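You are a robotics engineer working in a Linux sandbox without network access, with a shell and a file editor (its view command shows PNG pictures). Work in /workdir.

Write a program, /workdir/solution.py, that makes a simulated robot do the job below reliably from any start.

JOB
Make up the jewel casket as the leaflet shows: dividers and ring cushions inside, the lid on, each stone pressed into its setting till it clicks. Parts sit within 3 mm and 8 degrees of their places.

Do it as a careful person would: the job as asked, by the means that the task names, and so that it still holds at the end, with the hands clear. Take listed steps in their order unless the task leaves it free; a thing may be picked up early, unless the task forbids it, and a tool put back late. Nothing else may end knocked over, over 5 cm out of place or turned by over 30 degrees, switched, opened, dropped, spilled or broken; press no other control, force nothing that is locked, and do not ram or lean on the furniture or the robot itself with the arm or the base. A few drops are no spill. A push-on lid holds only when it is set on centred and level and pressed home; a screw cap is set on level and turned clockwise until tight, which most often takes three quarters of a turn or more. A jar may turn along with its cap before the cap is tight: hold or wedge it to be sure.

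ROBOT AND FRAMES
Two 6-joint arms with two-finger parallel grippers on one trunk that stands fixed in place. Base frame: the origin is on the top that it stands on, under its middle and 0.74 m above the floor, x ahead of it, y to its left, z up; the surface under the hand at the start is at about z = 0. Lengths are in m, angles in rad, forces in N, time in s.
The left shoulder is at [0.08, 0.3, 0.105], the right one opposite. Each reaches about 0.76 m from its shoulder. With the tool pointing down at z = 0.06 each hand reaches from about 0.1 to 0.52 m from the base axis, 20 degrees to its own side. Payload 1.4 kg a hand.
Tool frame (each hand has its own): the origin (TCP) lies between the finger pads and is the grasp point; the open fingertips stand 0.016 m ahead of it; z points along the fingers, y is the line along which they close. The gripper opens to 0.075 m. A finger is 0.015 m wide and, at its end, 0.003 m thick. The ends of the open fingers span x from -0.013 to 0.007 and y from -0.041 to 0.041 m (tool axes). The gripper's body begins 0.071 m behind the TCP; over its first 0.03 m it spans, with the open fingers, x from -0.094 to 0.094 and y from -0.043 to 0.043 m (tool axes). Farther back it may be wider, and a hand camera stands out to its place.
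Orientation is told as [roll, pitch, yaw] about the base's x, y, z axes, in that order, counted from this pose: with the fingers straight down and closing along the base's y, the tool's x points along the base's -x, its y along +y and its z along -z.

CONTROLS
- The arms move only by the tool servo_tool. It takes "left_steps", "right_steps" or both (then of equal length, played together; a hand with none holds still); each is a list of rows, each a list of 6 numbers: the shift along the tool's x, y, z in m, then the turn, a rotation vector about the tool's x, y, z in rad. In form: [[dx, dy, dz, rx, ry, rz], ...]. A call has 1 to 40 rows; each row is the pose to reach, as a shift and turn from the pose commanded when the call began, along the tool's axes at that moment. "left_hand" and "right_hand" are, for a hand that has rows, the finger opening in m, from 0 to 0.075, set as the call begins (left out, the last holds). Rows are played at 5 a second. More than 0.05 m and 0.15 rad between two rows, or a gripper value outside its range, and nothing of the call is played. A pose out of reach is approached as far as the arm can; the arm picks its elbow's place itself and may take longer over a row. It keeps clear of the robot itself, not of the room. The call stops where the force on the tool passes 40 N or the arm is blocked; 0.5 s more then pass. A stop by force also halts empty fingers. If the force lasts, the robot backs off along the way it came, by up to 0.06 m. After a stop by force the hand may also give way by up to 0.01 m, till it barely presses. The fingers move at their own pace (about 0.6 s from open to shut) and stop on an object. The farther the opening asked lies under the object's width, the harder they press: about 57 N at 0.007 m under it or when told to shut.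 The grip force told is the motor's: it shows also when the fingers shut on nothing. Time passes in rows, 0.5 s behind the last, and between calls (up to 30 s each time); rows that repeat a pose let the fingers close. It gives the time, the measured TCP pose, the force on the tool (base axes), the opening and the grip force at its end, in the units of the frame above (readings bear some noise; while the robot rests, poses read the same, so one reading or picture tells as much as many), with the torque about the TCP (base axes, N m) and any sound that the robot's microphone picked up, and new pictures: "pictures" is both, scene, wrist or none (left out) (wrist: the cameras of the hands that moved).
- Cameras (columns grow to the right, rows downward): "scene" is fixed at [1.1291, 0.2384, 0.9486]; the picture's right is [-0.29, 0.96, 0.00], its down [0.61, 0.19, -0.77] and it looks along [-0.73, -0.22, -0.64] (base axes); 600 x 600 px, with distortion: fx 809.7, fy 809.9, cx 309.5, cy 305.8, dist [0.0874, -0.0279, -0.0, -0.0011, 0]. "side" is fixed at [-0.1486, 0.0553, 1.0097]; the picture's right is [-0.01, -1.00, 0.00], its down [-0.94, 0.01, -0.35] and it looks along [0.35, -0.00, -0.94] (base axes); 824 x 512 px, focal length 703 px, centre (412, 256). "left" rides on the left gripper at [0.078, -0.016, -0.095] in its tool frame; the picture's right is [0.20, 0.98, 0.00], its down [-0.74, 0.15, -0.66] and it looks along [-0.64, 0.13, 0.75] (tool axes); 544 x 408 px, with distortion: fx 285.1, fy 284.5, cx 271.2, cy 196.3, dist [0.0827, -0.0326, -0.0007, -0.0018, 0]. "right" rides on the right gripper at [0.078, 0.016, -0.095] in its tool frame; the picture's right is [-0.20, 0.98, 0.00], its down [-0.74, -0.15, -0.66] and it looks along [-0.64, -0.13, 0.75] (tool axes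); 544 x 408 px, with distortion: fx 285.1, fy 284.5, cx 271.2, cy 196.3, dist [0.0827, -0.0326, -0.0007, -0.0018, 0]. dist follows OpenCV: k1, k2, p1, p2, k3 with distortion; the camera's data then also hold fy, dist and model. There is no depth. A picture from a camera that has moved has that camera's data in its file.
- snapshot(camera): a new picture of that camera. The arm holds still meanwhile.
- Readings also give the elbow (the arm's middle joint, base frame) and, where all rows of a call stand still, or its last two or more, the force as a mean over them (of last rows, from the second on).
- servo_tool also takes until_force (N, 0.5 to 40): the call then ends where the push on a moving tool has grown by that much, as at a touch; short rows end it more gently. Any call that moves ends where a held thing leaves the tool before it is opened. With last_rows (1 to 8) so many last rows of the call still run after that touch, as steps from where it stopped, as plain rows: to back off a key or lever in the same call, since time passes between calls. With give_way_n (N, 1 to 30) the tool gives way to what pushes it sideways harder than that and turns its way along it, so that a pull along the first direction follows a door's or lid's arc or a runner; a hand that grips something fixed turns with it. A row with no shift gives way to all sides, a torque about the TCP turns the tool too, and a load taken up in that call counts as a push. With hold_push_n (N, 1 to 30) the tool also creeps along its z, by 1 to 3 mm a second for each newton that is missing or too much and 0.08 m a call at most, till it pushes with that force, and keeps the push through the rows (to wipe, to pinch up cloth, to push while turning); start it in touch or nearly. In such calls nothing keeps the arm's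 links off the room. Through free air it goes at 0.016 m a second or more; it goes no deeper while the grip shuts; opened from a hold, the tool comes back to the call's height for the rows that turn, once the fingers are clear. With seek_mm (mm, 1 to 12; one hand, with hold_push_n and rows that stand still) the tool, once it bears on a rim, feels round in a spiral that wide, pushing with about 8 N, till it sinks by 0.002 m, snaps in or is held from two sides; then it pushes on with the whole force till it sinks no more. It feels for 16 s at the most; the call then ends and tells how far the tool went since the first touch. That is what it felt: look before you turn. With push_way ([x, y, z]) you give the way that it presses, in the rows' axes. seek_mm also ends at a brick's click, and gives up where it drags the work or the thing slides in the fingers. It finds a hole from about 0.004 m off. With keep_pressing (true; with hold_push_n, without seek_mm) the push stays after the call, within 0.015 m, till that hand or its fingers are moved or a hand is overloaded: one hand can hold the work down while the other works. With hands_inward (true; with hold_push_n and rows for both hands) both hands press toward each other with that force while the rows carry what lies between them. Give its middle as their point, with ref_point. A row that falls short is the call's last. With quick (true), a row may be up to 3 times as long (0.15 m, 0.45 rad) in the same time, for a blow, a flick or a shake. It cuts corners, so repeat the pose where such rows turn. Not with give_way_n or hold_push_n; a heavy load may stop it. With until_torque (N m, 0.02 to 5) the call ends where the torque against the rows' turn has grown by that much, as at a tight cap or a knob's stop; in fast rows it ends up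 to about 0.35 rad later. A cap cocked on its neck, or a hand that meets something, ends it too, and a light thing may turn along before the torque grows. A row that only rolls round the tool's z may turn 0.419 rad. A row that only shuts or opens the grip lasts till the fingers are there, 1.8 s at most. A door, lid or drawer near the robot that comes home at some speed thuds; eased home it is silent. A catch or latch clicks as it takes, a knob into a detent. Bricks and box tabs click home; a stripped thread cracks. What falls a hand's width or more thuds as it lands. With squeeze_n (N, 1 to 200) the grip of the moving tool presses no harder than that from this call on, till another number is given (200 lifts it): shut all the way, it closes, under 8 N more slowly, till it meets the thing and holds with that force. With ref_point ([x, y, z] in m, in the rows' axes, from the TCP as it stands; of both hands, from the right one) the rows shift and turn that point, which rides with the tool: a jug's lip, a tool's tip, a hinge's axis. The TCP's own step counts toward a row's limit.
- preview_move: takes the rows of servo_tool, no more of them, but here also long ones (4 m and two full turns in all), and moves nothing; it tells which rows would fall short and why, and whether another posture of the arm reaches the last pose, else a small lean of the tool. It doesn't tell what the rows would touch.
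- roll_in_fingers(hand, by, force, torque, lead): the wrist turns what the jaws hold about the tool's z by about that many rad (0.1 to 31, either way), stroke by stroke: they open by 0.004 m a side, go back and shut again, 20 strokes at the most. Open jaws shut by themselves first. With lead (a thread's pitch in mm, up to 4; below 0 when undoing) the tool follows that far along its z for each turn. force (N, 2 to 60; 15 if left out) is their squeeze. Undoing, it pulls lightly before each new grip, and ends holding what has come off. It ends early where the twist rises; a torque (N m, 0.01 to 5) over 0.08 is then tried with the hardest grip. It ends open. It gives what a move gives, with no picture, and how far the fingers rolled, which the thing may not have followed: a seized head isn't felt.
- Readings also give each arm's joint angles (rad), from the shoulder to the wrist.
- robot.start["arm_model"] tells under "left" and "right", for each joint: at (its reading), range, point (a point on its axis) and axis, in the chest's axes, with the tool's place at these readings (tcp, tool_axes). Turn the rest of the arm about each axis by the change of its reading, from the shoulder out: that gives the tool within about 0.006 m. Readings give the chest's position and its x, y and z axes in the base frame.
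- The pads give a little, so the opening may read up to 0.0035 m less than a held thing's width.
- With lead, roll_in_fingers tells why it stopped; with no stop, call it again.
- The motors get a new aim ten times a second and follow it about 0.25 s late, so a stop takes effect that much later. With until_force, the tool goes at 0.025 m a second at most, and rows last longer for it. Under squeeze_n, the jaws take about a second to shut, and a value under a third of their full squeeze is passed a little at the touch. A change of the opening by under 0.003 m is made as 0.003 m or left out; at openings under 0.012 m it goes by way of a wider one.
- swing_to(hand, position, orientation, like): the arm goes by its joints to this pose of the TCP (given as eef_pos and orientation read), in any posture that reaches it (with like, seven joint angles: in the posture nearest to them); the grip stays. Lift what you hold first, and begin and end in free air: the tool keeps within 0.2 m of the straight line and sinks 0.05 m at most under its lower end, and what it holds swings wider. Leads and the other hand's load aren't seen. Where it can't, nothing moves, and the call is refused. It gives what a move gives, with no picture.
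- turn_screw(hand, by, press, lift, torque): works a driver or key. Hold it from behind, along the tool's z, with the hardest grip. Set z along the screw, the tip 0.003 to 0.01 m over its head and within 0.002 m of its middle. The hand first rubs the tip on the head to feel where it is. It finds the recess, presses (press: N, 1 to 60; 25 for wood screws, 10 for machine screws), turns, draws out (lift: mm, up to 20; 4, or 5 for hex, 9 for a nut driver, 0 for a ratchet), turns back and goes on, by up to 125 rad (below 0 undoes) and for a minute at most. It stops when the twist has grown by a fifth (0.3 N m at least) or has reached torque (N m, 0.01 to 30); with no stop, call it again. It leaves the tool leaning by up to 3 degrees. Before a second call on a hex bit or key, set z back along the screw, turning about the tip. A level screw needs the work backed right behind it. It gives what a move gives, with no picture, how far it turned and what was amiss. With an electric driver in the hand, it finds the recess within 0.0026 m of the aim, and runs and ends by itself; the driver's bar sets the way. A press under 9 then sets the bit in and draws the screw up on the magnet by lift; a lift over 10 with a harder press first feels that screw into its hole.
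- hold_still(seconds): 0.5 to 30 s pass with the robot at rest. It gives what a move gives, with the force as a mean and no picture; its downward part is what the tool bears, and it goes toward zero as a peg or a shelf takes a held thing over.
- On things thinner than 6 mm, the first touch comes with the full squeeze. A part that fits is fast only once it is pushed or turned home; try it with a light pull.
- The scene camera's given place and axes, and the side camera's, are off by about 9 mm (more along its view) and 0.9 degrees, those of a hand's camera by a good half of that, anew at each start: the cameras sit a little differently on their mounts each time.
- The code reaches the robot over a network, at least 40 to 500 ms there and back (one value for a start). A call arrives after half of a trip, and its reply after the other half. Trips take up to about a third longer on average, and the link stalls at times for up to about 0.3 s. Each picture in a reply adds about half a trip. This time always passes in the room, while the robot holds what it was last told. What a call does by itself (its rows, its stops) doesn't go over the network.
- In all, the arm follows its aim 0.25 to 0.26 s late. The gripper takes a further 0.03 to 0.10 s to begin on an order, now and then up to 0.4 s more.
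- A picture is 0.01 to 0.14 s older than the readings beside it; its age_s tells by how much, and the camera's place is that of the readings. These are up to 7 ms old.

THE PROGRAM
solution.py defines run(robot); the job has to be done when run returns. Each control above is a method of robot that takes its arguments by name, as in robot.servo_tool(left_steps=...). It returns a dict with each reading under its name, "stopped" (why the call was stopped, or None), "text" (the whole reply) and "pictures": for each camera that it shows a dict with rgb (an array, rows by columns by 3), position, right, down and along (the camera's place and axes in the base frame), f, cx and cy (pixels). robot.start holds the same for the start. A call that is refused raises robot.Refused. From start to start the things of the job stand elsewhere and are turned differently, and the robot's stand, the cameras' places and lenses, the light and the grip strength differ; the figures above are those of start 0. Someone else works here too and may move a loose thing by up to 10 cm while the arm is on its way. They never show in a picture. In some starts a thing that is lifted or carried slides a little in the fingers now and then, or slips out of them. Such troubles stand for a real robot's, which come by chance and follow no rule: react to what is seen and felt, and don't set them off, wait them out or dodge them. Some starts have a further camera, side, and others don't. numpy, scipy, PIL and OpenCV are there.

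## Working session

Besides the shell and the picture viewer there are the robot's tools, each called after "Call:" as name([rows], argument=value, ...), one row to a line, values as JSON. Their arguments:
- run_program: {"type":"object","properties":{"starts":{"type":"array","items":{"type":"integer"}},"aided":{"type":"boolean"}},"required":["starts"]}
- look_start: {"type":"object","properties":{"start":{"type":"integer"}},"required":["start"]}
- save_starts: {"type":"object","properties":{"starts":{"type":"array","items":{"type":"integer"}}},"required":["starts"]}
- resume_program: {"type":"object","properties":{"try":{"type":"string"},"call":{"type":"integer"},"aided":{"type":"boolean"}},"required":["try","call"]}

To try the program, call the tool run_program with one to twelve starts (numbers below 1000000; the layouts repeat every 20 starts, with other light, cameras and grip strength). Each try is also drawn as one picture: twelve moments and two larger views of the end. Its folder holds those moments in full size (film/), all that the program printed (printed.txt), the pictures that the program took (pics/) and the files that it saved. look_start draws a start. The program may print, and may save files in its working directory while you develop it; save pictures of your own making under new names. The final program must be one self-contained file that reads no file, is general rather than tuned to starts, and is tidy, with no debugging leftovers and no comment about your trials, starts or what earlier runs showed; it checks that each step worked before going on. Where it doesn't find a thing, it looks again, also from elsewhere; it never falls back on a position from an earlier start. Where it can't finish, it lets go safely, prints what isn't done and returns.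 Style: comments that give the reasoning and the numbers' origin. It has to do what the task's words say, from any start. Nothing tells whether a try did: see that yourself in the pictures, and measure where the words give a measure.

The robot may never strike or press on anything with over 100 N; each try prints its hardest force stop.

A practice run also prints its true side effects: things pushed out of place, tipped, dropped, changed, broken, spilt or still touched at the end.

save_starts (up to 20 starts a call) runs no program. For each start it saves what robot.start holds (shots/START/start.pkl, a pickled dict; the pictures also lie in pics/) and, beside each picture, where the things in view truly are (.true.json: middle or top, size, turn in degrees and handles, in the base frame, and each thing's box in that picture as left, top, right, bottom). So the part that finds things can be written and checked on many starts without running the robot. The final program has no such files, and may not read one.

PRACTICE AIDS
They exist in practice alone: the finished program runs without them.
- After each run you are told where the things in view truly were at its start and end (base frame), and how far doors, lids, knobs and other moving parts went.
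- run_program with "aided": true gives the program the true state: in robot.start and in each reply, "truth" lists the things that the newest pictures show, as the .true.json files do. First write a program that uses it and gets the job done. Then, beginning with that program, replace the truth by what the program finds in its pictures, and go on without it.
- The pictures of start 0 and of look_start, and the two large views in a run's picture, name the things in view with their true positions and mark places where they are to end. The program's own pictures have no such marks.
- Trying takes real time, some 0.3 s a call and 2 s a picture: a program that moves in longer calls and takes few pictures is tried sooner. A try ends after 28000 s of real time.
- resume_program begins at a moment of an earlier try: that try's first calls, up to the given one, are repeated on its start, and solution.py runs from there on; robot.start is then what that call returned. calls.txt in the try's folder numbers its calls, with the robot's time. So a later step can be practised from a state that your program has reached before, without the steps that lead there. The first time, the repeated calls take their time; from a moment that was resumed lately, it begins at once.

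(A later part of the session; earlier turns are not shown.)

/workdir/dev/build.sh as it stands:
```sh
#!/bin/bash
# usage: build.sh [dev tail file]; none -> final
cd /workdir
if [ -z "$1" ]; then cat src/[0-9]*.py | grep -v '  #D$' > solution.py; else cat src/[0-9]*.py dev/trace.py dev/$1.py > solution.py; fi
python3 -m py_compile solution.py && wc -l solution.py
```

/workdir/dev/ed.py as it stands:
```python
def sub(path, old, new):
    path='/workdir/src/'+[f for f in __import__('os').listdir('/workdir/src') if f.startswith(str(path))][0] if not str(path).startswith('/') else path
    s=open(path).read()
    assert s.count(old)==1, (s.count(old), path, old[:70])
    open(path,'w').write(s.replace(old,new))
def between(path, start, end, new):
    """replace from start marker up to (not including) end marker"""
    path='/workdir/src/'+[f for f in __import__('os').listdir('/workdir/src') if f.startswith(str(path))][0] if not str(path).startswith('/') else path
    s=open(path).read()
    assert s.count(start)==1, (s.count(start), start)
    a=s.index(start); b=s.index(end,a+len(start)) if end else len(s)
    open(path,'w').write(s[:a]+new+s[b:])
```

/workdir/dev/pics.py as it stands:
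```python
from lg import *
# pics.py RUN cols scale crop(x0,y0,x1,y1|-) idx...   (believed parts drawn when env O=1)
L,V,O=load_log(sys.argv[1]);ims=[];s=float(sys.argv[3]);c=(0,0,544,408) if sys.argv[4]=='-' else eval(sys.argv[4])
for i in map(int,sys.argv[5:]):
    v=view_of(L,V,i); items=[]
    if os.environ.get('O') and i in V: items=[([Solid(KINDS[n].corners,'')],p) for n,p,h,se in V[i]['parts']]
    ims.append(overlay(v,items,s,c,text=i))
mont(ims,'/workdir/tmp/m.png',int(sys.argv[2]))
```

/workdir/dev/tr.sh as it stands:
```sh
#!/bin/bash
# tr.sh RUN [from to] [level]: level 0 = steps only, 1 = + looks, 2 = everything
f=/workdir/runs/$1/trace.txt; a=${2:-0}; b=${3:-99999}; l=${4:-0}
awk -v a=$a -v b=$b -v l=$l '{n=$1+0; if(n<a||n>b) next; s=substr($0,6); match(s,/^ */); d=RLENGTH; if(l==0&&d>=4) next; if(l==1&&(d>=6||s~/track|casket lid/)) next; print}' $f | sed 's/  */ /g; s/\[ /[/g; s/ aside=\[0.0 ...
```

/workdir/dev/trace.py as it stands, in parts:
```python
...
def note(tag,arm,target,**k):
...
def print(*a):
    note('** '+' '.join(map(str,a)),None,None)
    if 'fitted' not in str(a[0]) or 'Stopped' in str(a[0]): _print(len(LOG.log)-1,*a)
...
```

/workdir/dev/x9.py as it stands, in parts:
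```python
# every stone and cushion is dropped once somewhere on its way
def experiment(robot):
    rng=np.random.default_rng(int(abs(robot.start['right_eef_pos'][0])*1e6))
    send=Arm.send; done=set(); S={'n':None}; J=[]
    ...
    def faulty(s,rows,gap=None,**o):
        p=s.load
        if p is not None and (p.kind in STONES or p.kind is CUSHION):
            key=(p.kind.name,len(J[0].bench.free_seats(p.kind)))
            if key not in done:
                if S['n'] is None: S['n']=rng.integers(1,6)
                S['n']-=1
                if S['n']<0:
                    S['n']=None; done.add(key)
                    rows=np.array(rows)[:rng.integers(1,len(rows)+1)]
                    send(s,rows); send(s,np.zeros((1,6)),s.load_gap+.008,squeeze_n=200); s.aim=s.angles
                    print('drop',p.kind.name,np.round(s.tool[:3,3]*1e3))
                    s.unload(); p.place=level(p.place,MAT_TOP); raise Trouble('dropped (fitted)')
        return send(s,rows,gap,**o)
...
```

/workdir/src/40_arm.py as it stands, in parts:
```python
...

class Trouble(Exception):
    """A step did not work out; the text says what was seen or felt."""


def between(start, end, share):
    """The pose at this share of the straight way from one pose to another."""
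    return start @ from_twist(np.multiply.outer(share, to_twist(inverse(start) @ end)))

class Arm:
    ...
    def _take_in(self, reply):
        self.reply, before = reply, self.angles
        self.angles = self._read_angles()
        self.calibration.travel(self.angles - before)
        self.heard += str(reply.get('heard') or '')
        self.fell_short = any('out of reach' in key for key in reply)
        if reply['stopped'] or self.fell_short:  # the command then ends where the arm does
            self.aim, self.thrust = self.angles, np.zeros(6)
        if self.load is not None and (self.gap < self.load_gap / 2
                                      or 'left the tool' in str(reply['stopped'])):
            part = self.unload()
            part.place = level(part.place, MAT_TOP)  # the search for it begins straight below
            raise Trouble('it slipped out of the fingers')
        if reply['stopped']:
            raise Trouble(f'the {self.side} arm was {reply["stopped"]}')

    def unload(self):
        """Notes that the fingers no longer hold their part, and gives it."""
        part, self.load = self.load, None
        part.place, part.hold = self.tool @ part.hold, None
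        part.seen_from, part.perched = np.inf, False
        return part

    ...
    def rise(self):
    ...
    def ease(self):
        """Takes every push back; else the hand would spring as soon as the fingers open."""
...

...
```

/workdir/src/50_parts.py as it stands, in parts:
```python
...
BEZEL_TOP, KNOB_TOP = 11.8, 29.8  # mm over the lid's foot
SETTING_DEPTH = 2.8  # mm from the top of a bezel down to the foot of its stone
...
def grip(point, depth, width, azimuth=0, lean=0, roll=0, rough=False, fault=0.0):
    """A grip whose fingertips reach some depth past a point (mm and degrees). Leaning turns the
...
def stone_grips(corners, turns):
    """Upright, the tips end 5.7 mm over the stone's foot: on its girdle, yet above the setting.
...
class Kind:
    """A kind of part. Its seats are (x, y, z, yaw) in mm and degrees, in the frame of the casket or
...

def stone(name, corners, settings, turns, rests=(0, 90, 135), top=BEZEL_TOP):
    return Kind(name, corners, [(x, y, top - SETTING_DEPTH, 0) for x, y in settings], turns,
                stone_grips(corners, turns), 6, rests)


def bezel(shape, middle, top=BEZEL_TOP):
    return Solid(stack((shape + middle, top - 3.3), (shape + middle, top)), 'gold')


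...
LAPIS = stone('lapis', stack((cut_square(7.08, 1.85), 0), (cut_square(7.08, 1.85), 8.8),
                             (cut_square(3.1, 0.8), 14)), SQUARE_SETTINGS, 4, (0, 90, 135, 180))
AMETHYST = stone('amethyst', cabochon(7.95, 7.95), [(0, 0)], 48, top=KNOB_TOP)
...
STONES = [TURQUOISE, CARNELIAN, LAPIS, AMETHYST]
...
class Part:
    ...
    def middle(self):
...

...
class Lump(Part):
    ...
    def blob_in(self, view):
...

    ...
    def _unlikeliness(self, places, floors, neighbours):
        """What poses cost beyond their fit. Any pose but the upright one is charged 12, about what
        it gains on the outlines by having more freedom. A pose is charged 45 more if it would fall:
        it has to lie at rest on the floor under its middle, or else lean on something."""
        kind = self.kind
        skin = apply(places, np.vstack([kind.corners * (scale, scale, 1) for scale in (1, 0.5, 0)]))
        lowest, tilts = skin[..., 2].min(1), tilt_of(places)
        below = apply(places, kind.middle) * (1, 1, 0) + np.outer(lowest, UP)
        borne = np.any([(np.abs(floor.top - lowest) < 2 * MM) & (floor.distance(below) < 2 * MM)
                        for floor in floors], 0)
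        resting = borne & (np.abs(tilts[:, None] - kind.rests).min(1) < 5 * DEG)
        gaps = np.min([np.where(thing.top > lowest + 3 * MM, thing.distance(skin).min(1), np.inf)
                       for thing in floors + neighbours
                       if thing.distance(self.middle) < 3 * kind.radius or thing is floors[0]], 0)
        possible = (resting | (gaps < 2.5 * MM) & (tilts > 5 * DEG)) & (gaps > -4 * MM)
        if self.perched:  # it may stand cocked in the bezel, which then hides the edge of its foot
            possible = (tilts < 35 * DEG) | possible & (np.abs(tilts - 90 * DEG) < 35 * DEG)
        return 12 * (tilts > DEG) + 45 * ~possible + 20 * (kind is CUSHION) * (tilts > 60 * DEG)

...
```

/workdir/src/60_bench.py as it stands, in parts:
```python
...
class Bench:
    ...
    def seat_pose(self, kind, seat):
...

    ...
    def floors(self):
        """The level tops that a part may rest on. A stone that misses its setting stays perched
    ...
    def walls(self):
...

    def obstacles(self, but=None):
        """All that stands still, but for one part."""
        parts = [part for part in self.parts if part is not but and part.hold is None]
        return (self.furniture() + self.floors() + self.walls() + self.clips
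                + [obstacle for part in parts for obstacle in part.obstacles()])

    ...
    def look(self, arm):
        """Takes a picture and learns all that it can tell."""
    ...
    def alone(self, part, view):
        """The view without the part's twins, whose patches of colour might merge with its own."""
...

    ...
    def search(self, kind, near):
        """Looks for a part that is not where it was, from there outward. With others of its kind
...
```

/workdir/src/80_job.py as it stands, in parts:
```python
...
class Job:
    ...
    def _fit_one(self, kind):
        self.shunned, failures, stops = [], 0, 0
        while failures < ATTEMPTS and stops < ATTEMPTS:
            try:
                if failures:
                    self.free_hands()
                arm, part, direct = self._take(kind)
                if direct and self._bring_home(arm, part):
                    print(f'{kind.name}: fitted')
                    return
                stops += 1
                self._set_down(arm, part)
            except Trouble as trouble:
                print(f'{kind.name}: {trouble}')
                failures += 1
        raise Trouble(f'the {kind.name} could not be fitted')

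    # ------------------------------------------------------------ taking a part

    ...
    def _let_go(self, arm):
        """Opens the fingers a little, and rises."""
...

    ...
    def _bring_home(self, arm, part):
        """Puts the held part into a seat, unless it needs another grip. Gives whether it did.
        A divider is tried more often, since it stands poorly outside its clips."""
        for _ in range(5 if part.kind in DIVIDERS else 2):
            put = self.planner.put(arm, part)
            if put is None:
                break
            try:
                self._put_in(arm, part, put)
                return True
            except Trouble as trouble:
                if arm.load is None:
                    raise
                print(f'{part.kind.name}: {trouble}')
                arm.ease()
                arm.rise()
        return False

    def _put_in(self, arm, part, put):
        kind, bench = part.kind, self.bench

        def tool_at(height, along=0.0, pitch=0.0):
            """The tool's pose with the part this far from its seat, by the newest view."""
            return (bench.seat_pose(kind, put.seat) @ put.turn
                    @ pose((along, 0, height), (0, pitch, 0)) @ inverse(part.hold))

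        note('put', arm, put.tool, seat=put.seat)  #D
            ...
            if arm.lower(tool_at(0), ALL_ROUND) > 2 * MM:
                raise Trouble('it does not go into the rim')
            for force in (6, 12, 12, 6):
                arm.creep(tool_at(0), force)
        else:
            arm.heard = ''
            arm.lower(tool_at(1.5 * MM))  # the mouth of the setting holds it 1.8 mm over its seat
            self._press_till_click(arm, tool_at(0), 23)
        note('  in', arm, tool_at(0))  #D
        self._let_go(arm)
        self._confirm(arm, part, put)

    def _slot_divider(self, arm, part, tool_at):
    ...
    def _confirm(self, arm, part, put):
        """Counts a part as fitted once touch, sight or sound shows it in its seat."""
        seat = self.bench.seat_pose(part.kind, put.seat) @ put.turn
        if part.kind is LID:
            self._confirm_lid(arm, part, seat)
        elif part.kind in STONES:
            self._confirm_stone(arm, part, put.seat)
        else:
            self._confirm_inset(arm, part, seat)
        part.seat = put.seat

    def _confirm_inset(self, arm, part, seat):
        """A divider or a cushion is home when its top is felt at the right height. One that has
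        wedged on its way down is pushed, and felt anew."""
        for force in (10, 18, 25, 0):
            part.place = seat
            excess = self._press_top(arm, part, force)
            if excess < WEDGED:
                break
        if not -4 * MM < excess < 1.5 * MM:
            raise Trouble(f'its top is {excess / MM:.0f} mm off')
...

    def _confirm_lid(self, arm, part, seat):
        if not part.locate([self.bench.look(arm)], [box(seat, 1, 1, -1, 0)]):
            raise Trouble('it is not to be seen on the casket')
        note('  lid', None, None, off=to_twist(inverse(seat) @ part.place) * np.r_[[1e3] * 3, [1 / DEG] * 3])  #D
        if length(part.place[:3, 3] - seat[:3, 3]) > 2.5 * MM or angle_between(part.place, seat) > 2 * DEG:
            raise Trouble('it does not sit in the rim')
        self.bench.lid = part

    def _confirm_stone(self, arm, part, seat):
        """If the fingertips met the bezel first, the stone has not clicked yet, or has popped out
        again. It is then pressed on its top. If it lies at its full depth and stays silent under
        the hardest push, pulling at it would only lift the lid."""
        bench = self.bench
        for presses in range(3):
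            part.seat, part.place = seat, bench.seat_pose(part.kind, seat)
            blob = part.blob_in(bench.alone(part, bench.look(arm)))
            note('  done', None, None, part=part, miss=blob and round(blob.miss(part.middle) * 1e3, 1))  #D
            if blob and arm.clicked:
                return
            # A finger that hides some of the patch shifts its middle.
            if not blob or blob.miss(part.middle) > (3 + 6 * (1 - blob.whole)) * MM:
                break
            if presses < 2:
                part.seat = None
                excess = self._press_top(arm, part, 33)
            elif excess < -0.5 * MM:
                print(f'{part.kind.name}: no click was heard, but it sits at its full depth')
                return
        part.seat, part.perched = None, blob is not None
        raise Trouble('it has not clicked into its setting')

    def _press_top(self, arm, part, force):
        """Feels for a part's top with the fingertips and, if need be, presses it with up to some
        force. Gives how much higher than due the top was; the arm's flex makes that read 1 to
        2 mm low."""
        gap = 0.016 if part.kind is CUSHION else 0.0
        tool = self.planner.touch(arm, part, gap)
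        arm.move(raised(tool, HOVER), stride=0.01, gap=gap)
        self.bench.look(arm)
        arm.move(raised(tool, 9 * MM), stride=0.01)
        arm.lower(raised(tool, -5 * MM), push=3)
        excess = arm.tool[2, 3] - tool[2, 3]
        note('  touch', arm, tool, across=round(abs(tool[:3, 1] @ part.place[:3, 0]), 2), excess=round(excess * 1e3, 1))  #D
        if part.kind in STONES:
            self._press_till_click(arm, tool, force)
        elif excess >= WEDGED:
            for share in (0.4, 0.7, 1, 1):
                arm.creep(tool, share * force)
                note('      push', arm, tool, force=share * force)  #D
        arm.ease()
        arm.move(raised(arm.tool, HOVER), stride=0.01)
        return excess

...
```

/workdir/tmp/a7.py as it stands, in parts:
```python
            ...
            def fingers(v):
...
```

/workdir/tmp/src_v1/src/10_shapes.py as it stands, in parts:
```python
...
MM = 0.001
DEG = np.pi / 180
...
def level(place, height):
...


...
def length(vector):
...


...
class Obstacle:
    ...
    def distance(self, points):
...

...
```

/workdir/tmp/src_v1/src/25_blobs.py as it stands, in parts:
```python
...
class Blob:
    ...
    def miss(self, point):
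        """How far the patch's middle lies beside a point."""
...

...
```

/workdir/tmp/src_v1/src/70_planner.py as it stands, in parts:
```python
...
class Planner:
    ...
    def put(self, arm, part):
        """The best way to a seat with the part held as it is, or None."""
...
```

```bash
cd /workdir; python3 - <<'E'
import sys; sys.path.insert(0,'dev')
from ed import *
sub('40','''class Trouble(Exception):
    """A step did not work out; the text says what was seen or felt."""
''','''class Trouble(Exception):
    """A step did not work out; the text says what was seen or felt."""


class Slip(Trouble):
    """The held part has left the fingers."""
''')
between('40',"        self.fell_short = any('out of reach' in key for key in reply)","    def unload(self):",'''        emptied = 'left the tool' in str(reply['stopped'])  # may come a call after the gap shows it
        self.fell_short = emptied or any('out of reach' in key for key in reply)
        if reply['stopped'] or self.fell_short:  # the command then ends where the arm does
            self.aim, self.thrust = self.angles, np.zeros(6)
        if self.load is not None and (emptied or self.gap < self.load_gap / 2):
            self.unload()
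            raise Slip('it slipped out of the fingers')
        if reply['stopped'] and not emptied:
            raise Trouble(f'the {self.side} arm was {reply["stopped"]}')

''')
sub('60','''    def obstacles(self, but=None):''','''    def land(self, part):
        """Takes a dropped part to stand on what is below it; the search for it begins there."""
        tops = [thing.top for thing in self.floors() + self.walls()
                if thing.distance(np.r_[part.middle[:2], thing.top]) < part.kind.size[1]]
        part.place = level(part.place, max(tops, default=0))

    def obstacles(self, but=None):''')
sub('80','''                print(f'{kind.name}: {trouble}')
                failures += 1
''','''                print(f'{kind.name}: {trouble}')
                if isinstance(trouble, Slip):
                    self.bench.land(self.last)
                failures += 1
''')
between('80','''            try:
                self._put_in(arm, part, put)
                return True''','''    def _put_in(self''','''            seat = self.bench.seat_pose(part.kind, put.seat) @ put.turn
            try:
                self._put_in(arm, part, put)
                self._let_go(arm)
            except Trouble as trouble:
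                # Only a stone bounces away if it is lost right over its seat; the others may fall in.
                near = part.kind not in STONES and length((part.place - seat)[:2, 3]) < 8 * MM
                if arm.load is None and not near:
                    raise
                print(f'{part.kind.name}: {trouble}')
                arm.ease()
                arm.rise()
            if arm.load is None:
                self._confirm(arm, part, put)
                return True
        return False

''')
sub('80','''        note('  in', arm, tool_at(0))  #D
        self._let_go(arm)
        self._confirm(arm, part, put)
''','''        note('  in', arm, tool_at(0))  #D
''')
sub('80','''        """Puts the held part into a seat, unless it needs another grip.''','''        """Puts the held part into a seat, unless it needs another grip.''') if False else None
sub('80','''    def _confirm_lid(self, arm, part, seat):
''','''    def _confirm_lid(self, arm, part, seat):
        part.place = seat
''')
E
sed -n '/def _bring_home/,/def _slot/p' src/80_job.py; grep -n "def level" -A8 src/10_shapes.py
```

```text
    def _bring_home(self, arm, part):
        """Puts the held part into a seat, unless it needs another grip. Gives whether it did.
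        A divider is tried more often, since it stands poorly outside its clips."""
        for _ in range(5 if part.kind in DIVIDERS else 2):
            put = self.planner.put(arm, part)
            if put is None:
                break
            seat = self.bench.seat_pose(part.kind, put.seat) @ put.turn
            try:
                self._put_in(arm, part, put)
                self._let_go(arm)
            except Trouble as trouble:
                # Only a stone bounces away if it is lost right over its seat; the others may fall in.
                near = part.kind not in STONES and length((part.place - seat)[:2, 3]) < 8 * MM
                if arm.load is None and not near:
                    raise
                print(f'{part.kind.name}: {trouble}')
                arm.ease()
                arm.rise()
            if arm.load is None:
                self._confirm(arm, part, put)
                return True
        return False

    def _put_in(self, arm, part, put):
        kind, bench = part.kind, self.bench

        def tool_at(height, along=0.0, pitch=0.0):
            """The tool's pose with the part this far from its seat, by the newest view."""
            return (bench.seat_pose(kind, put.seat) @ put.turn
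                    @ pose((along, 0, height), (0, pitch, 0)) @ inverse(part.hold))

        note('put', arm, put.tool, seat=put.seat)  #D
        drop = release_height(kind, part.hold)
        start = kind.lead + drop
        bench.go(arm, tool_at(start + 0.025))
        self._check_hold(arm, part)
        arm.move(tool_at(start + 9 * MM), stride=0.008)
        self._check_hold(arm, part)
        if kind in DIVIDERS:
            self._slot_divider(arm, part, tool_at)
        elif kind is CUSHION:
            if arm.lower(tool_at(drop), ALL_ROUND) > 3 * MM:
                raise Trouble('it does not go in between the dividers')
        elif kind is LID:
            if arm.lower(tool_at(0), ALL_ROUND) > 2 * MM:
                raise Trouble('it does not go into the rim')
            for force in (6, 12, 12, 6):
                arm.creep(tool_at(0), force)
        else:
            arm.heard = ''
            arm.lower(tool_at(1.5 * MM))  # the mouth of the setting holds it 1.8 mm over its seat
            self._press_till_click(arm, tool_at(0), 23)
        note('  in', arm, tool_at(0))  #D

    def _slot_divider(self, arm, part, tool_at):
70:def level(place, height):
71-    return flat(*place[:2, 3], height, yaw_of(place))
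72-
73-
74-def tilt_of(matrix):
75-    return np.arccos(np.clip(matrix[..., 2, 2], -1, 1))
76-
77-
78-def angle_between(first, second):
```

```bash
cd /workdir; sed -i "s/s.unload(); p.place=level(p.place,MAT_TOP); raise Trouble(/s.unload(); raise Slip(/; s/(p.kind in STONES or p.kind is CUSHION)/p.kind not in DIVIDERS/" dev/x9.py; bash dev/build.sh x9
```

```text
2641 solution.py
```

Call:
run_program(starts=[220,221,223], aided=true)

```text
start 220: the program ran to its end; ended at 2019 s after 1536 calls; force stops 0; side effects: none; picture: runs/039_start220/film.png
truly, at the start (base frame, m): long divider middle [0.18, 0.202, 0.023], turned -90.0 degrees; short divider middle [0.275, 0.137, 0.023], turned 0.0 degrees; short divider middle [0.275, 0.192, 0.023], turned 0.0 degrees; ring cushion middle [0.319, 0.34, 0.01], turned 5.0 degrees; ring cushion middle [0.373, 0.263, 0.022], turned 162.0 degrees; casket lid middle [0.317, -0.148, 0.027], turned 165.0 degrees; round turquoise stone middle [0.171, -0.193, 0.019], turned -165.0 degrees; round turquoise stone middle [0.12, 0.004, 0.007], turned -2.0 degrees; round turquoise stone middle [0.334, 0.015, 0.019], turned -134.0 degrees; round turquoise stone middle [0.39, -0.327, 0.007], turned 124.0 degrees; oval carnelian stone middle [0.116, -0.094, 0.007], turned 39.0 degrees; oval carnelian stone middle [0.164, -0.317, 0.007], turned 158.0 degrees; square lapis stone middle [0.252, -0.278, 0.019], turned -131.0 degrees; square lapis stone middle [0.357, -0.276, 0.019], turned -128.0 degrees; round amethyst stone middle [0.431, -0.275, 0.008], turned -115.0 degrees; casket leaflet middle [0.511, 0.033, 0.133], turned -90.0 degrees
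truly, at the end (base frame, m): long divider middle [0.265, 0.002, 0.027], turned -90.0 degrees; short divider middle [0.265, -0.02, 0.027], turned 180.0 degrees; short divider middle [0.265, 0.024, 0.027], turned 0.0 degrees; ring cushion middle [0.285, 0.002, 0.026], turned 90.0 degrees; casket lid middle [0.266, 0.002, 0.055], turned 90.0 degrees; round turquoise stone middle [0.237, -0.048, 0.056], turned -104.0 degrees; round turquoise stone middle [0.295, 0.052, 0.056], turned 27.0 degrees; round turquoise stone middle [0.294, -0.049, 0.056], turned -90.0 degrees; round turquoise stone middle [0.237, 0.052, 0.056], turned -136.0 degrees; oval carnelian stone middle [0.236, 0.002, 0.056], turned 91.0 degrees; oval carnelian stone middle [0.296, 0.002, 0.056], turned -92.0 degrees; square lapis stone middle [0.266, -0.034, 0.056], turned -90.0 degrees; square lapis stone middle [0.266, 0.038, 0.056], turned 179.0 degrees; round amethyst stone middle [0.266, 0.002, 0.074], turned -94.0 degrees; casket body middle [0.265, 0.002, 0.029], turned -90.0 degrees; casket board middle [0.265, 0.002, 0.011], turned -90.0 degrees
312 drop cushion [19.0  0.0 84.0]
334 cushion: it is no longer where it was
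364 drop cushion [-21.0  -0.0 103.0]
407 drop lid [  9.0 -30.0 121.0]
470 turquoise: it is no longer where it was
497 drop turquoise [ 70.0  13.0 119.0]
504 turquoise: it is no longer where it was
623 turquoise: no click was heard, but it sits at its full depth
654 drop turquoise [  5.0  66.0 126.0]
783 drop turquoise [ -94.0 -195.0  117.0]
861 drop turquoise [-31.0  49.0  92.0]
870 turquoise: it is no longer where it was
1001 drop carnelian [-61.0  -9.0 118.0]
1007 carnelian: it is no longer where it was
1174 drop carnelian [ -90.0 -329.0   71.0]
1297 drop lapis [ -15.0 -279.0   68.0]
1370 drop lapis [  2.0  35.0 100.0]
1476 drop amethyst [  55.0 -266.0   37.0]
calls 1537 pics 182 cpu 311

start 221: the program ran to its end; ended at 2151 s after 1397 calls; force stops 0; side effects: none; picture: runs/039_start221/film.png
truly, at the start (base frame, m): long divider middle [0.23, 0.102, 0.023], turned -90.0 degrees; short divider middle [0.325, 0.037, 0.023], turned 0.0 degrees; short divider middle [0.325, 0.092, 0.023], turned 0.0 degrees; ring cushion middle [0.248, 0.209, 0.022], turned 103.0 degrees; ring cushion middle [0.299, 0.134, 0.022], turned -121.0 degrees; casket lid middle [0.377, -0.273, 0.027], turned -90.0 degrees; round turquoise stone middle [0.247, -0.084, 0.019], turned -97.0 degrees; round turquoise stone middle [0.24, -0.032, 0.019], turned 163.0 degrees; round turquoise stone middle [0.246, -0.38, 0.019], turned -165.0 degrees; round turquoise stone middle [0.295, -0.283, 0.019], turned 122.0 degrees; oval carnelian stone middle [0.163, -0.336, 0.007], turned -80.0 degrees; oval carnelian stone middle [0.209, -0.396, 0.019], turned -52.0 degrees; square lapis stone middle [0.298, -0.193, 0.019], turned -177.0 degrees; square lapis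 stone middle [0.404, -0.365, 0.019], turned 179.0 degrees; round amethyst stone middle [0.299, -0.237, 0.019], turned 136.0 degrees; casket leaflet middle [0.572, -0.146, 0.133], turned -93.0 degrees
truly, at the end (base frame, m): long divider middle [0.315, -0.098, 0.027], turned -90.0 degrees; short divider middle [0.315, -0.12, 0.027], turned 0.0 degrees; short divider middle [0.315, -0.076, 0.027], turned 0.0 degrees; ring cushion middle [0.335, -0.098, 0.026], turned 91.0 degrees; ring cushion middle [0.295, -0.097, 0.026], turned -90.0 degrees; casket lid middle [0.315, -0.098, 0.055], turned -90.0 degrees; round turquoise stone middle [0.286, -0.048, 0.056], turned 180.0 degrees; round turquoise stone middle [0.344, -0.148, 0.056], turned -26.0 degrees; round turquoise stone middle [0.286, -0.148, 0.056], turned -73.0 degrees; round turquoise stone middle [0.344, -0.048, 0.056], turned -85.0 degrees; oval carnelian stone middle [0.285, -0.098, 0.056], turned -92.0 degrees; oval carnelian stone middle [0.345, -0.098, 0.056], turned 89.0 degrees; square lapis stone middle [0.314, -0.133, 0.056], turned 180.0 degrees; square lapis stone middle [0.315, -0.062, 0.056], turned -180.0 degrees; round amethyst stone middle [0.315, -0.098, 0.074], turned -134.0 degrees; casket body middle [0.315, -0.098, 0.029], turned -90.0 degrees
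309 drop cushion [-24.0   1.0  90.0]
355 drop cushion [ 17.0   0.0 106.0]
414 drop lid [ 31.0 -57.0 119.0]
502 drop turquoise [ -5.0 285.0  39.0]
576 drop turquoise [ 29.0 -52.0 101.0]
660 drop turquoise [-28.0 -51.0 101.0]
667 turquoise: it is no longer where it was
758 drop turquoise [  14.0 -285.0   46.0]
839 drop carnelian [ 35.0 -41.0 119.0]
887 carnelian: no sure grip was found
984 drop carnelian [  19.0 -280.0   55.0]
1106 drop lapis [-18.0 -96.0  98.0]
1201 drop lapis [-0.0 35.0 84.0]
1225 lapis: the fingers closed on something wider
1298 drop amethyst [-30.0 -36.0 122.0]
1304 amethyst: it is no longer where it was
calls 1398 pics 175 cpu 323

start 223: the program ran to its end; ended at 2171 s after 1588 calls; force stops 0; side effects: none; picture: runs/039_start223/film.png
truly, at the start (base frame, m): long divider middle [0.23, 0.152, 0.023], turned -90.0 degrees; short divider middle [0.325, 0.087, 0.023], turned 0.0 degrees; short divider middle [0.325, 0.142, 0.023], turned 0.0 degrees; ring cushion middle [0.439, 0.223, 0.022], turned -42.0 degrees; ring cushion middle [0.271, 0.278, 0.016], turned -174.0 degrees; casket lid middle [0.377, -0.223, 0.027], turned -90.0 degrees; round turquoise stone middle [0.206, -0.039, 0.019], turned 0.0 degrees; round turquoise stone middle [0.227, 0.02, 0.019], turned -95.0 degrees; round turquoise stone middle [0.389, 0.008, 0.019], turned 5.0 degrees; round turquoise stone middle [0.234, -0.357, 0.019], turned -155.0 degrees; oval carnelian stone middle [0.157, -0.253, 0.007], turned 166.0 degrees; oval carnelian stone middle [0.314, -0.336, 0.019], turned 61.0 degrees; square lapis stone middle [0.346, -0.322, 0.019], turned 99.0 degrees; square lapis stone middle [0.388, -0.074, 0.019], turned 119.0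 degrees; round amethyst stone middle [0.413, -0.334, 0.019], turned -156.0 degrees; casket body middle [0.315, -0.048, 0.029], turned -90.0 degrees
truly, at the end (base frame, m): long divider middle [0.314, -0.049, 0.027], turned -90.0 degrees; short divider middle [0.314, -0.071, 0.027], turned 0.0 degrees; short divider middle [0.314, -0.027, 0.027], turned -180.0 degrees; ring cushion middle [0.294, -0.048, 0.026], turned -91.0 degrees; ring cushion middle [0.334, -0.049, 0.026], turned -91.0 degrees; casket lid middle [0.314, -0.049, 0.055], turned -90.0 degrees; round turquoise stone middle [0.285, -0.099, 0.056], turned -169.0 degrees; round turquoise stone middle [0.285, 0.001, 0.056], turned 53.0 degrees; round turquoise stone middle [0.343, -0.099, 0.056], turned -108.0 degrees; round turquoise stone middle [0.343, 0.001, 0.056], turned -56.0 degrees; oval carnelian stone middle [0.284, -0.049, 0.056], turned 89.0 degrees; oval carnelian stone middle [0.344, -0.049, 0.056], turned 87.0 degrees; square lapis stone middle [0.314, -0.013, 0.056], turned 90.0 degrees; square lapis stone middle [0.314, -0.085, 0.056], turned 0.0 degrees; round amethyst stone middle [0.314, -0.049, 0.074], turned 140.0 degrees; casket body middle [0.315, -0.048, 0.029], turned -90.0 degrees
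187 short divider: it does not go into its slots
383 drop cushion [-20.0   0.0  81.0]
427 drop cushion [-46.0 330.0  99.0]
498 lid: it is no longer where it was
524 drop lid [  0.0   0.0 117.0]
552 drop turquoise [ 26.0 -51.0 103.0]
726 drop turquoise [-28.0  49.0 102.0]
804 drop turquoise [-88.0  68.0  85.0]
891 drop turquoise [ 30.0  49.0 108.0]
981 drop carnelian [-34.0 -71.0 127.0]
987 carnelian: it is no longer where it was
1105 drop carnelian [ 35.0 -57.0 124.0]
1152 carnelian: no sure grip was found
1199 carnelian: no sure grip was found
1368 drop lapis [ 73.0 -25.0  84.0]
1454 drop lapis [-0.0 35.0 80.0]
1539 drop amethyst [ -1.0  -1.0 108.0]
calls 1589 pics 193 cpu 394
```

```bash
cd /workdir; S='s/ r\[[^]]*\]//'; bash dev/tr.sh 039_start220 312 400 0 | grep "touch\|\*\*" | sed "$S" | cut -c1-120; echo; bash dev/tr.sh 039_start220 520 625 2 | grep -v "gap want\|track\|casket\|lower\|pick\|in hand\|locate" | sed "$S" | cut -c1-130; echo; bash dev/tr.sh 039_start223 140 188 2 | grep -v "gap want\|track\|pick\|in hand\|locate" | cut -c1-120 | tail -32
```

```text
 312 ** drop cushion [19.0 0.0 84.0]
 312 ** cushion: dropped (fitted)
 327 touch l d[0.7 -0.6 -1.0] at[22 -1 49] across=1.0 excess=-1.0
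 329 ** cushion: fitted
 334 ** cushion: it is no longer where it was
 364 ** drop cushion [-21.0 -0.0 103.0]
 364 ** cushion: dropped (fitted)
 379 touch l d[0.5 -0.3 -1.5] at[-19 0 49] across=1.0 excess=-1.5
 381 ** cushion: fitted

 520 mount side=right share=0.7 at=[78.7 12.2 -95.8]
 542 closed r d[-0.0 0.0 0.5] at[85 -2 35] gap=12.5 width=14.0
 544 hold est[85.5 -1.9 21.1] y46 t1 true[84 -1 19] y-134 t180 slid=[0.6 -0.0 -0.3 0.2 1.1 -0.0] gap=12.5
 545 put r d[57.8 48.9 -16.7] at[87 -1 53] seat=0
 550 hold est[28.5 -48.6 88.7] y91 t0 true[27 -49 87] y-89 t179 slid=[1.4 0.0 1.8 0.4 -2.9 0.0] gap=12.5
 553 hold est[28.8 -48.6 72.3] y90 t0 true[27 -49 70] y-89 t179 slid=[1.3 -0.1 1.6 0.2 -3.3 0.0] gap=12.5
 561 press r d[0.3 0.3 0.9] F[-2.1 -2.2 2.6] force=3 heard=
 562 press r d[0.8 0.0 0.8] F[-1.5 1.2 10.5] force=8 heard=
 563 press r d[0.8 0.3 0.4] F[-0.4 -1.4 16.4] force=13 heard=
 564 press r d[0.6 0.5 0.1] F[-1.9 -2.2 18.6] force=18 heard=
 565 press r d[0.9 0.4 -0.2] F[0.1 -0.3 22.9] force=23 heard=
 565 no click r d[0.9 0.4 -0.2] at[30 -50 70]
 565 in r d[0.9 0.4 -0.2] at[30 -50 70]
 571 mount side=right share=0.84 at=[78.7 12.3 -95.8]
 571 done est[28.3 -50.0 56.3] y90 t0 true[28 -52 56] y-90 t178 miss=1.3
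 587 touch r d[0.1 0.0 -0.8] at[29 -50 77] across=0.96 excess=-0.8
 588 press r d[0.2 -0.0 -0.6] F[-2.3 -1.3 1.8] force=3 heard=
 589 press r d[0.5 -0.2 -1.1] F[0.4 0.7 9.3] force=8 heard=
 590 press r d[0.4 -0.3 -1.5] F[2.3 1.5 14.9] force=13 heard=
 591 press r d[0.5 0.0 -1.7] F[0.8 -0.6 16.0] force=18 heard=
 592 press r d[0.7 -0.2 -2.0] F[0.8 0.2 22.4] force=23 heard=
 593 press r d[0.8 0.0 -2.2] F[-0.7 -0.9 24.7] force=28 heard=
 594 press r d[-0.7 -0.6 -3.8] F[0.0 -1.3 29.7] force=33 heard=
 594 no click r d[-0.7 -0.6 -3.8] at[29 -50 74]
 598 done est[28.2 -49.9 56.4] y90 t0 true[28 -51 56] y-90 t180 miss=1.1
 612 touch r d[0.7 0.5 -0.7] at[30 -49 77] across=0.96 excess=-0.7
 613 press r d[0.4 0.4 -0.5] F[0.0 -0.4 1.9] force=3 heard=
 614 press r d[0.9 0.5 -1.2] F[-1.1 -1.2 8.1] force=8 heard=
 615 press r d[1.0 0.6 -1.5] F[-1.9 -1.1 11.6] force=13 heard=
 616 press r d[1.1 0.6 -1.8] F[0.3 0.3 16.9] force=18 heard=
 617 press r d[1.3 0.8 -1.9] F[-0.1 0.7 23.0] force=23 heard=
 618 press r d[1.2 1.0 -2.2] F[-0.6 -1.1 23.4] force=28 heard=
 619 press r d[0.1 -0.3 -4.0] F[0.7 0.2 29.9] force=33 heard=
 619 no click r d[0.1 -0.3 -4.0] at[29 -50 74]
 623 done est[28.4 -49.9 56.4] y90 t0 true[28 -51 56] y-89 t180 miss=1.2
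 623 ** turquoise: no click was heard, but it sits at its full depth
 623 ** turquoise: fitted
 623 take kind=turquoise at=[-145.4 1.9 7.0]

 153 lower r d[1.6 -1.4 8.0] r[0.0 0.4 0.1] F[1.9 1.5 1.2] sunk=4.0
 154 lower r d[-0.7 -0.3 5.4] r[-0.1 0.0 -0.2] F[-0.7 -1.5 -0.9] sunk=2.5
 155 lower r d[0.4 0.7 4.4] r[0.1 -0.2 -0.3] F[0.4 0.2 -0.2] sunk=1.1
 156 lower r d[-0.5 -0.3 1.8] r[-0.0 -0.0 0.0] F[0.7 0.4 -0.1] sunk=2.5
 157 lower r d[0.5 0.5 1.4] r[0.1 -0.2 -0.0] F[0.3 0.1 0.3] sunk=0.5
 158 lower r d[-0.5 -0.5 -0.4] r[-0.0 -0.0 0.0] F[-0.7 0.0 0.1] sunk=1.8
 159 wall r d[0.8 -0.7 -0.8] r[-0.1 0.1 0.0] F[-0.6 -0.1 -0.8]
 160 wall r d[-0.1 1.1 -0.1] r[0.0 -0.1 0.2] F[1.7 -0.9 -0.6]
 161 wall r d[-0.7 1.1 0.3] r[0.4 -0.9 0.1] F[2.4 1.3 1.1]
 162 wall r d[-0.6 1.1 -0.1] r[0.2 -0.6 0.1] F[0.4 0.6 0.5]
 163 lower r d[1.7 0.6 1.1] r[0.2 -0.4 -0.1] F[0.5 1.2 -0.3] sunk=0.3
 164 lower r d[1.6 -0.2 -0.8] r[-0.3 0.2 -0.2] F[-0.3 0.3 1.5] sunk=1.9
 165 lower r d[1.6 -0.0 -0.9] r[-0.2 -0.0 0.1] F[-0.9 -0.6 -0.2] sunk=2.8
 168 casket lid=False n=248 share=0.63 at=[0.2 -0.3 0.4 0.0 0.1 -0.1]
 171 lower r d[1.3 0.1 5.5] r[0.7 0.4 -0.2] F[0.4 0.9 2.5] sunk=1.3
 172 lower r d[0.5 0.5 5.0] r[-0.1 -0.3 0.3] F[-0.2 0.0 4.1] sunk=0.5
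 173 lower r d[0.6 0.4 4.9] r[-0.1 -0.5 -0.1] F[0.8 0.1 3.1] sunk=0.1
 174 lower r d[0.3 0.7 4.8] r[0.1 -0.6 -0.1] F[1.6 2.1 4.4] sunk=0.1
 175 lower r d[0.7 0.4 4.9] r[-0.1 -0.1 -0.0] F[0.0 0.0 3.6] sunk=-0.1
 176 lower r d[0.5 0.7 5.1] r[0.0 -0.1 -0.0] F[1.6 1.7 5.6] sunk=-0.3 aside=[0.0 1.2 -0.0]
 177 lower r d[0.4 0.7 4.9] r[0.0 -0.1 0.1] F[0.2 1.3 5.0] sunk=-0.1 aside=[0.0 1.2 -0.0]
 178 lower r d[0.2 1.0 5.1] r[0.0 -0.1 0.0] F[1.0 1.2 4.1] sunk=-0.3 aside=[0.0 1.2 -0.0]
 179 lower r d[0.3 0.7 5.2] r[0.1 -0.2 -0.0] F[-0.1 1.4 3.6] sunk=-0.4 aside=[-0.0 -1.2 0.0]
 180 lower r d[0.2 0.4 5.1] r[0.2 -0.3 0.0] F[0.5 0.4 2.4] sunk=-0.3 aside=[-0.0 -1.2 0.0]
 181 lower r d[0.6 -0.1 5.0] r[0.3 -0.4 -0.1] F[0.4 1.2 3.7] sunk=-0.1 aside=[-0.0 -1.2 0.0]
 182 lower r d[0.3 0.3 4.9] r[0.2 -0.4 0.1] F[0.2 0.3 3.5] sunk=-0.1 aside=[0.0 2.4 -0.0]
 183 lower r d[0.3 0.6 5.0] r[0.1 -0.4 -0.0] F[-0.1 0.2 2.8] sunk=-0.2 aside=[0.0 2.4 -0.0]
 184 lower r d[0.2 1.1 5.0] r[-0.3 -0.3 -0.1] F[-0.9 -2.2 1.5] sunk=-0.1 aside=[0.0 2.4 -0.0]
 185 lower r d[0.2 0.3 4.8] r[0.1 -0.7 0.1] F[3.0 1.6 4.0] sunk=-0.0 aside=[-0.0 -2.4 0.0]
 186 lower r d[0.0 0.1 4.6] r[0.2 -0.8 0.4] F[0.0 1.4 4.4] sunk=0.2 aside=[-0.0 -2.4 0.0]
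 187 lower r d[0.4 -0.5 4.7] r[0.7 -0.7 0.0] F[0.8 2.4 3.9] sunk=-0.0 aside=[-0.0 -2.4 0.0]
 187 ** short divider: it does not go into its slots
```

```bash
cd /workdir; grep -l "no click was heard" runs/*/trace.txt runs/*/printed.txt; echo "snaps: $(cat runs/*/trace.txt | grep -c 'stopped=None heard=snap')"; bash dev/tr.sh 039_start220 504 542 1 | grep "locate\|take\|new" | cut -c1-120; for r in 220 221 223; do grep " done " runs/039_start$r/trace.txt | sed 's/.*true\[[^]]*\] y[-0-9]* //' | tr '\n' ' '; echo; done; python3 dev/pics.py 039_start220 4 2.6 190,60,350,220 $(grep " locate \| hold \| done " runs/039_start220/trace.txt | awk '$1>=520 && $1<=571 {print $1}' | uniq | head -8)
```

```text
runs/039_start220/trace.txt
runs/039_start220/printed.txt
snaps: 413
 504 new kind=turquoise at=[84.4 -0.1 19.0]
 507 take kind=turquoise at=[84.4 -0.1 19.0]
 513 locate kind=turquoise planes=[36] cost=12 margin=18 tilt=0
 520 locate kind=turquoise planes=[36, 36] cost=37 margin=24 tilt=1
t178 miss=1.3 t180 miss=1.1 t180 miss=1.2 t48 miss=3.1 t0 miss=0.2 t0 miss=0.2 t0 miss=0.4 t0 miss=0.1 t0 miss=0.6 t0 miss=0.5 t0 miss=0.4 t0 miss=0.5 t0 miss=0.7 t0 miss=0.6 
t0 miss=0.5 t0 miss=0.4 t0 miss=0.5 t0 miss=0.8 t0 miss=0.4 t0 miss=0.4 t0 miss=1.7 t0 miss=0.6 t0 miss=0.6 
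t0 miss=0.3 t0 miss=0.3 t0 miss=0.2 t0 miss=0.7 t0 miss=0.6 t0 miss=0.3 t0 miss=1.0 t0 miss=0.5 t0 miss=0.4 
```

View /workdir/tmp/m.png

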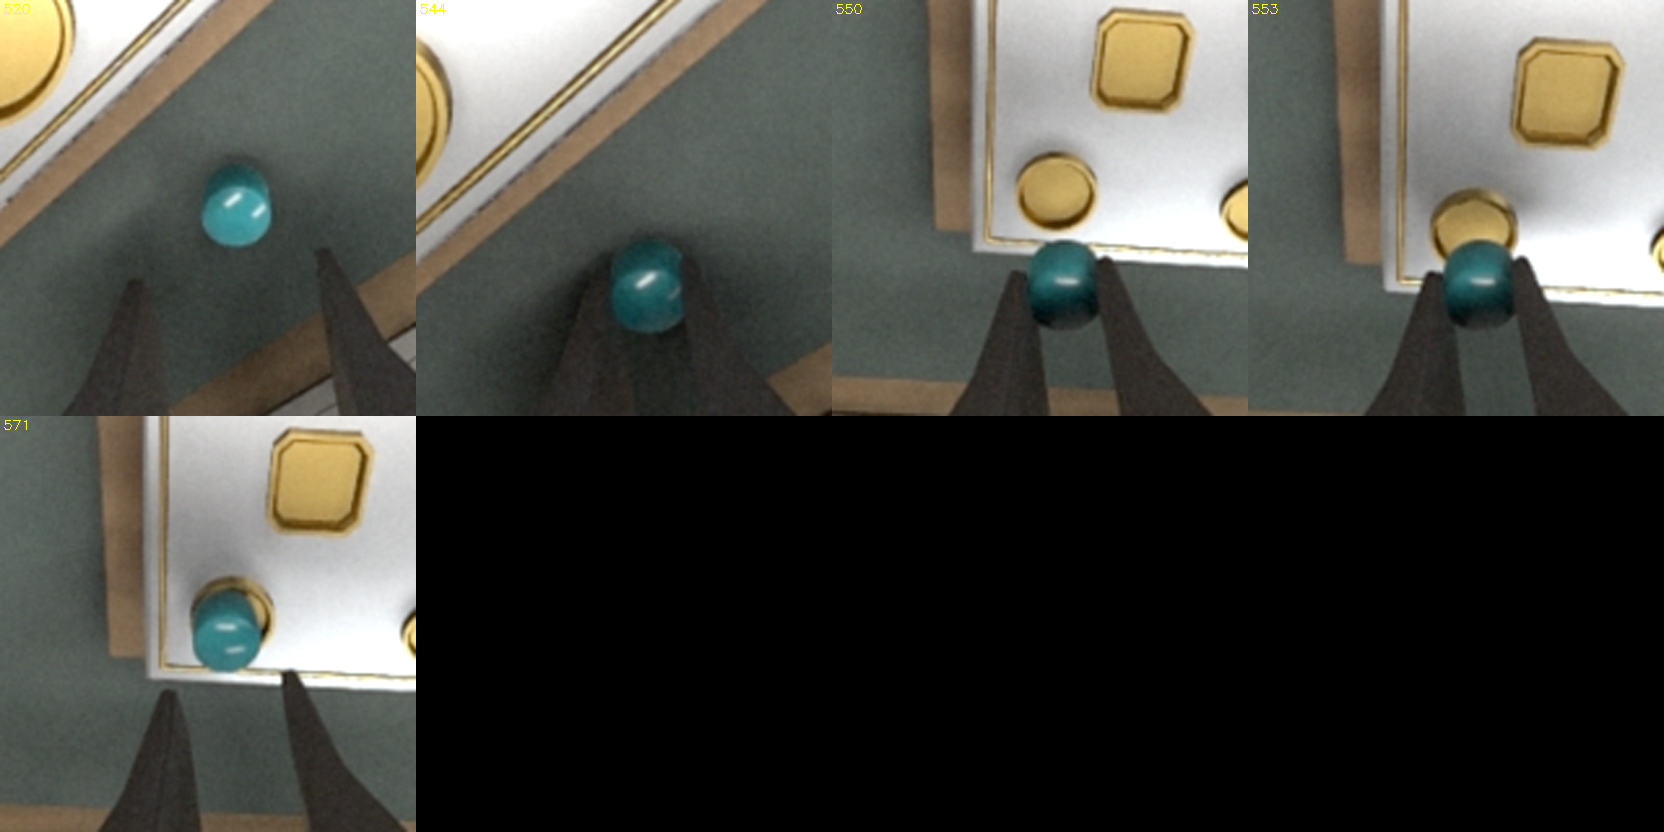

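```bash
cd /workdir; python3 - <<'E'
import sys; sys.path.insert(0,'dev')
from ed import *
between('50','def stone(name, corners','def bezel(','''def stone(name, corners, settings, turns, top=BEZEL_TOP):
    """It can lie on its foot, its girdle, the slope of its dome and its very top."""
    return Kind(name, corners, [(x, y, top - SETTING_DEPTH, 0) for x, y in settings], turns,
                stone_grips(corners, turns), 6, (0, 90, 135, 180))


''')
sub('50',"SQUARE_SETTINGS, 4, (0, 90, 135, 180))","SQUARE_SETTINGS, 4)")
sub('50','''        resting = borne & (np.abs(tilts[:, None] - kind.rests).min(1) < 5 * DEG)
''','''        steady = np.abs(tilts[:, None] - kind.rests).min(1) < 5 * DEG
''')
sub('50','''        possible = (resting | (gaps''','''        possible = (borne & steady | (gaps''')
sub('50','''(tilts < 35 * DEG) | possible & (np.abs(tilts - 90 * DEG) < 35 * DEG)''','''steady | (tilts < 35 * DEG)''')
between('80','    def _confirm_stone(','    def _press_top(','''    def _confirm_stone(self, arm, part, seat):
        """Only the click counts: a stone that is upside down lies just as deep. If the fingertips
        met the bezel first, it has not clicked yet, or has popped out again, and is pressed on its top."""
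        bench = self.bench
        for presses_left in (2, 1, 0):
            part.seat, part.place = seat, bench.seat_pose(part.kind, seat)
            blob = part.blob_in(bench.alone(part, bench.look(arm)))
            note('  done', None, None, part=part, miss=blob and round(blob.miss(part.middle) * 1e3, 1))  #D
            if blob and arm.clicked:
                return
            part.seat = None
            # A finger that hides some of the patch shifts its middle.
            if not (presses_left and blob and blob.miss(part.middle) < (3 + 6 * (1 - blob.whole)) * MM):
                break
            self._press_top(arm, part, 33)
        part.perched = blob is not None
        raise Trouble('it has not clicked into its setting')

''')
E
grep -n "def cabochon" -A10 src/10_shapes.py; python3 dev/loc.py 018 034 039 2>&1 | cut -c1-150 | tail -30
```

```text
132:def cabochon(a, b):
133-    """A stone with a straight girdle under a low dome."""
134-    layers = (1, 0), (1, 9.6), (0.9, 10.9), (0.7, 12.2), (0.4, 13.3), (0.1, 14)
135-    return stack(*[(oval(a * scale, b * scale, 20), z) for scale, z in layers])
136-
137-
138-def rounded_block(a, b, height, radius):
139-    eighth = unit(np.array(list(itertools.product((0, 1, 2), repeat=3)))[1:])
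140-    corner = np.array([a, b, height / 2]) - radius + eighth * radius
141-    return np.vstack([corner * signs + UP * height / 2
142-                      for signs in itertools.product((-1, 1), repeat=3)]) * MM
X 18/32 58 carn T44 136 [36] 19 3|136 [36, 33] 33 0| 41 [36, 33, 28] 49 37 [0 0 1]
X 18/38 39 carn T90  90 [36] 29 3|100 [36, 32] 80 2| 90 [36, 32, 36] 96 49 [-1  1  0]
X 34/40 803 carn T0   0 [30] 4 11| 20 [30, 35] 61 14|  0 [30, 35, 31] 82 19|  0 [35, 31, 30] 77 21 [0 0 1]
X 34/46 512 turq T0   0 [36] 19 2|  0 [36, 36] 49 4|  0 [36, 36, 36] 66 6| 22 [36, 36, 36] 66 1 [0 0 2]
X 39/220 662 turq T0   0 [34] 5 11|  0 [34, 36] 23 54| 11 [34, 36, 36] 58 63 [1 1 0]
X 39/221 583 turq T0   0 [36] 11 7| 24 [36, 36] 36 7| 17 [36, 36, 36] 71 74| 16 [36, 36, 36] 78 22 [ 0 -1  1]
225 cases 6 bad
```

```bash
cd /workdir; echo "miss=None: $(cat runs/*/trace.txt | grep ' done ' | grep -c 'miss=None')"; grep -B6 'miss=None' runs/0[23]*/trace.txt | grep "snap\|miss=None" | cut -c1-150 | head
cat > dev/verdict.py <<'E'
import sys,glob,re,numpy as np
for pat in sys.argv[1:]:
  for f in sorted(glob.glob(f'/workdir/runs/{pat}*/trace.txt')):
    bad=[];n=0;last='';ex=[]
    for l in open(f):
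        if l[5:].startswith('  done'): last=l
        if l[5:].startswith('  touch'): touch=float(l.split('excess=')[1])
        if l.rstrip().endswith(': fitted'):
            n+=1
            if any(k in l for k in('turq','carn','lapis','ameth')):
                m=re.search(r'true\[(.*?)\] y(-?\d+) t(\d+)',last)
                if not m or int(m[3])>3 or int(m[1].split()[2]) not in(56,74): bad.append(last.strip()[:90])
            elif 'lid' not in l: ex.append(touch)
    print(f.split('/')[3],n,'fitted; tops',ex,bad)
E
python3 dev/verdict.py 039; bash dev/build.sh x9
```

```text
miss=None: 0
039_start220 15 fitted; tops [-0.3, -1.0, -0.3, -1.0, -1.5] ['623   done est[ 28.4 -49.9  56.4] y90 t0 true[ 28 -51  56] y-89 t180 miss=1.2']
039_start221 15 fitted; tops [-1.2, -0.6, -0.8, -1.5, -1.8] []
039_start223 15 fitted; tops [-1.7, -0.7, -1.3, -1.6, -1.2] []
2637 solution.py
```

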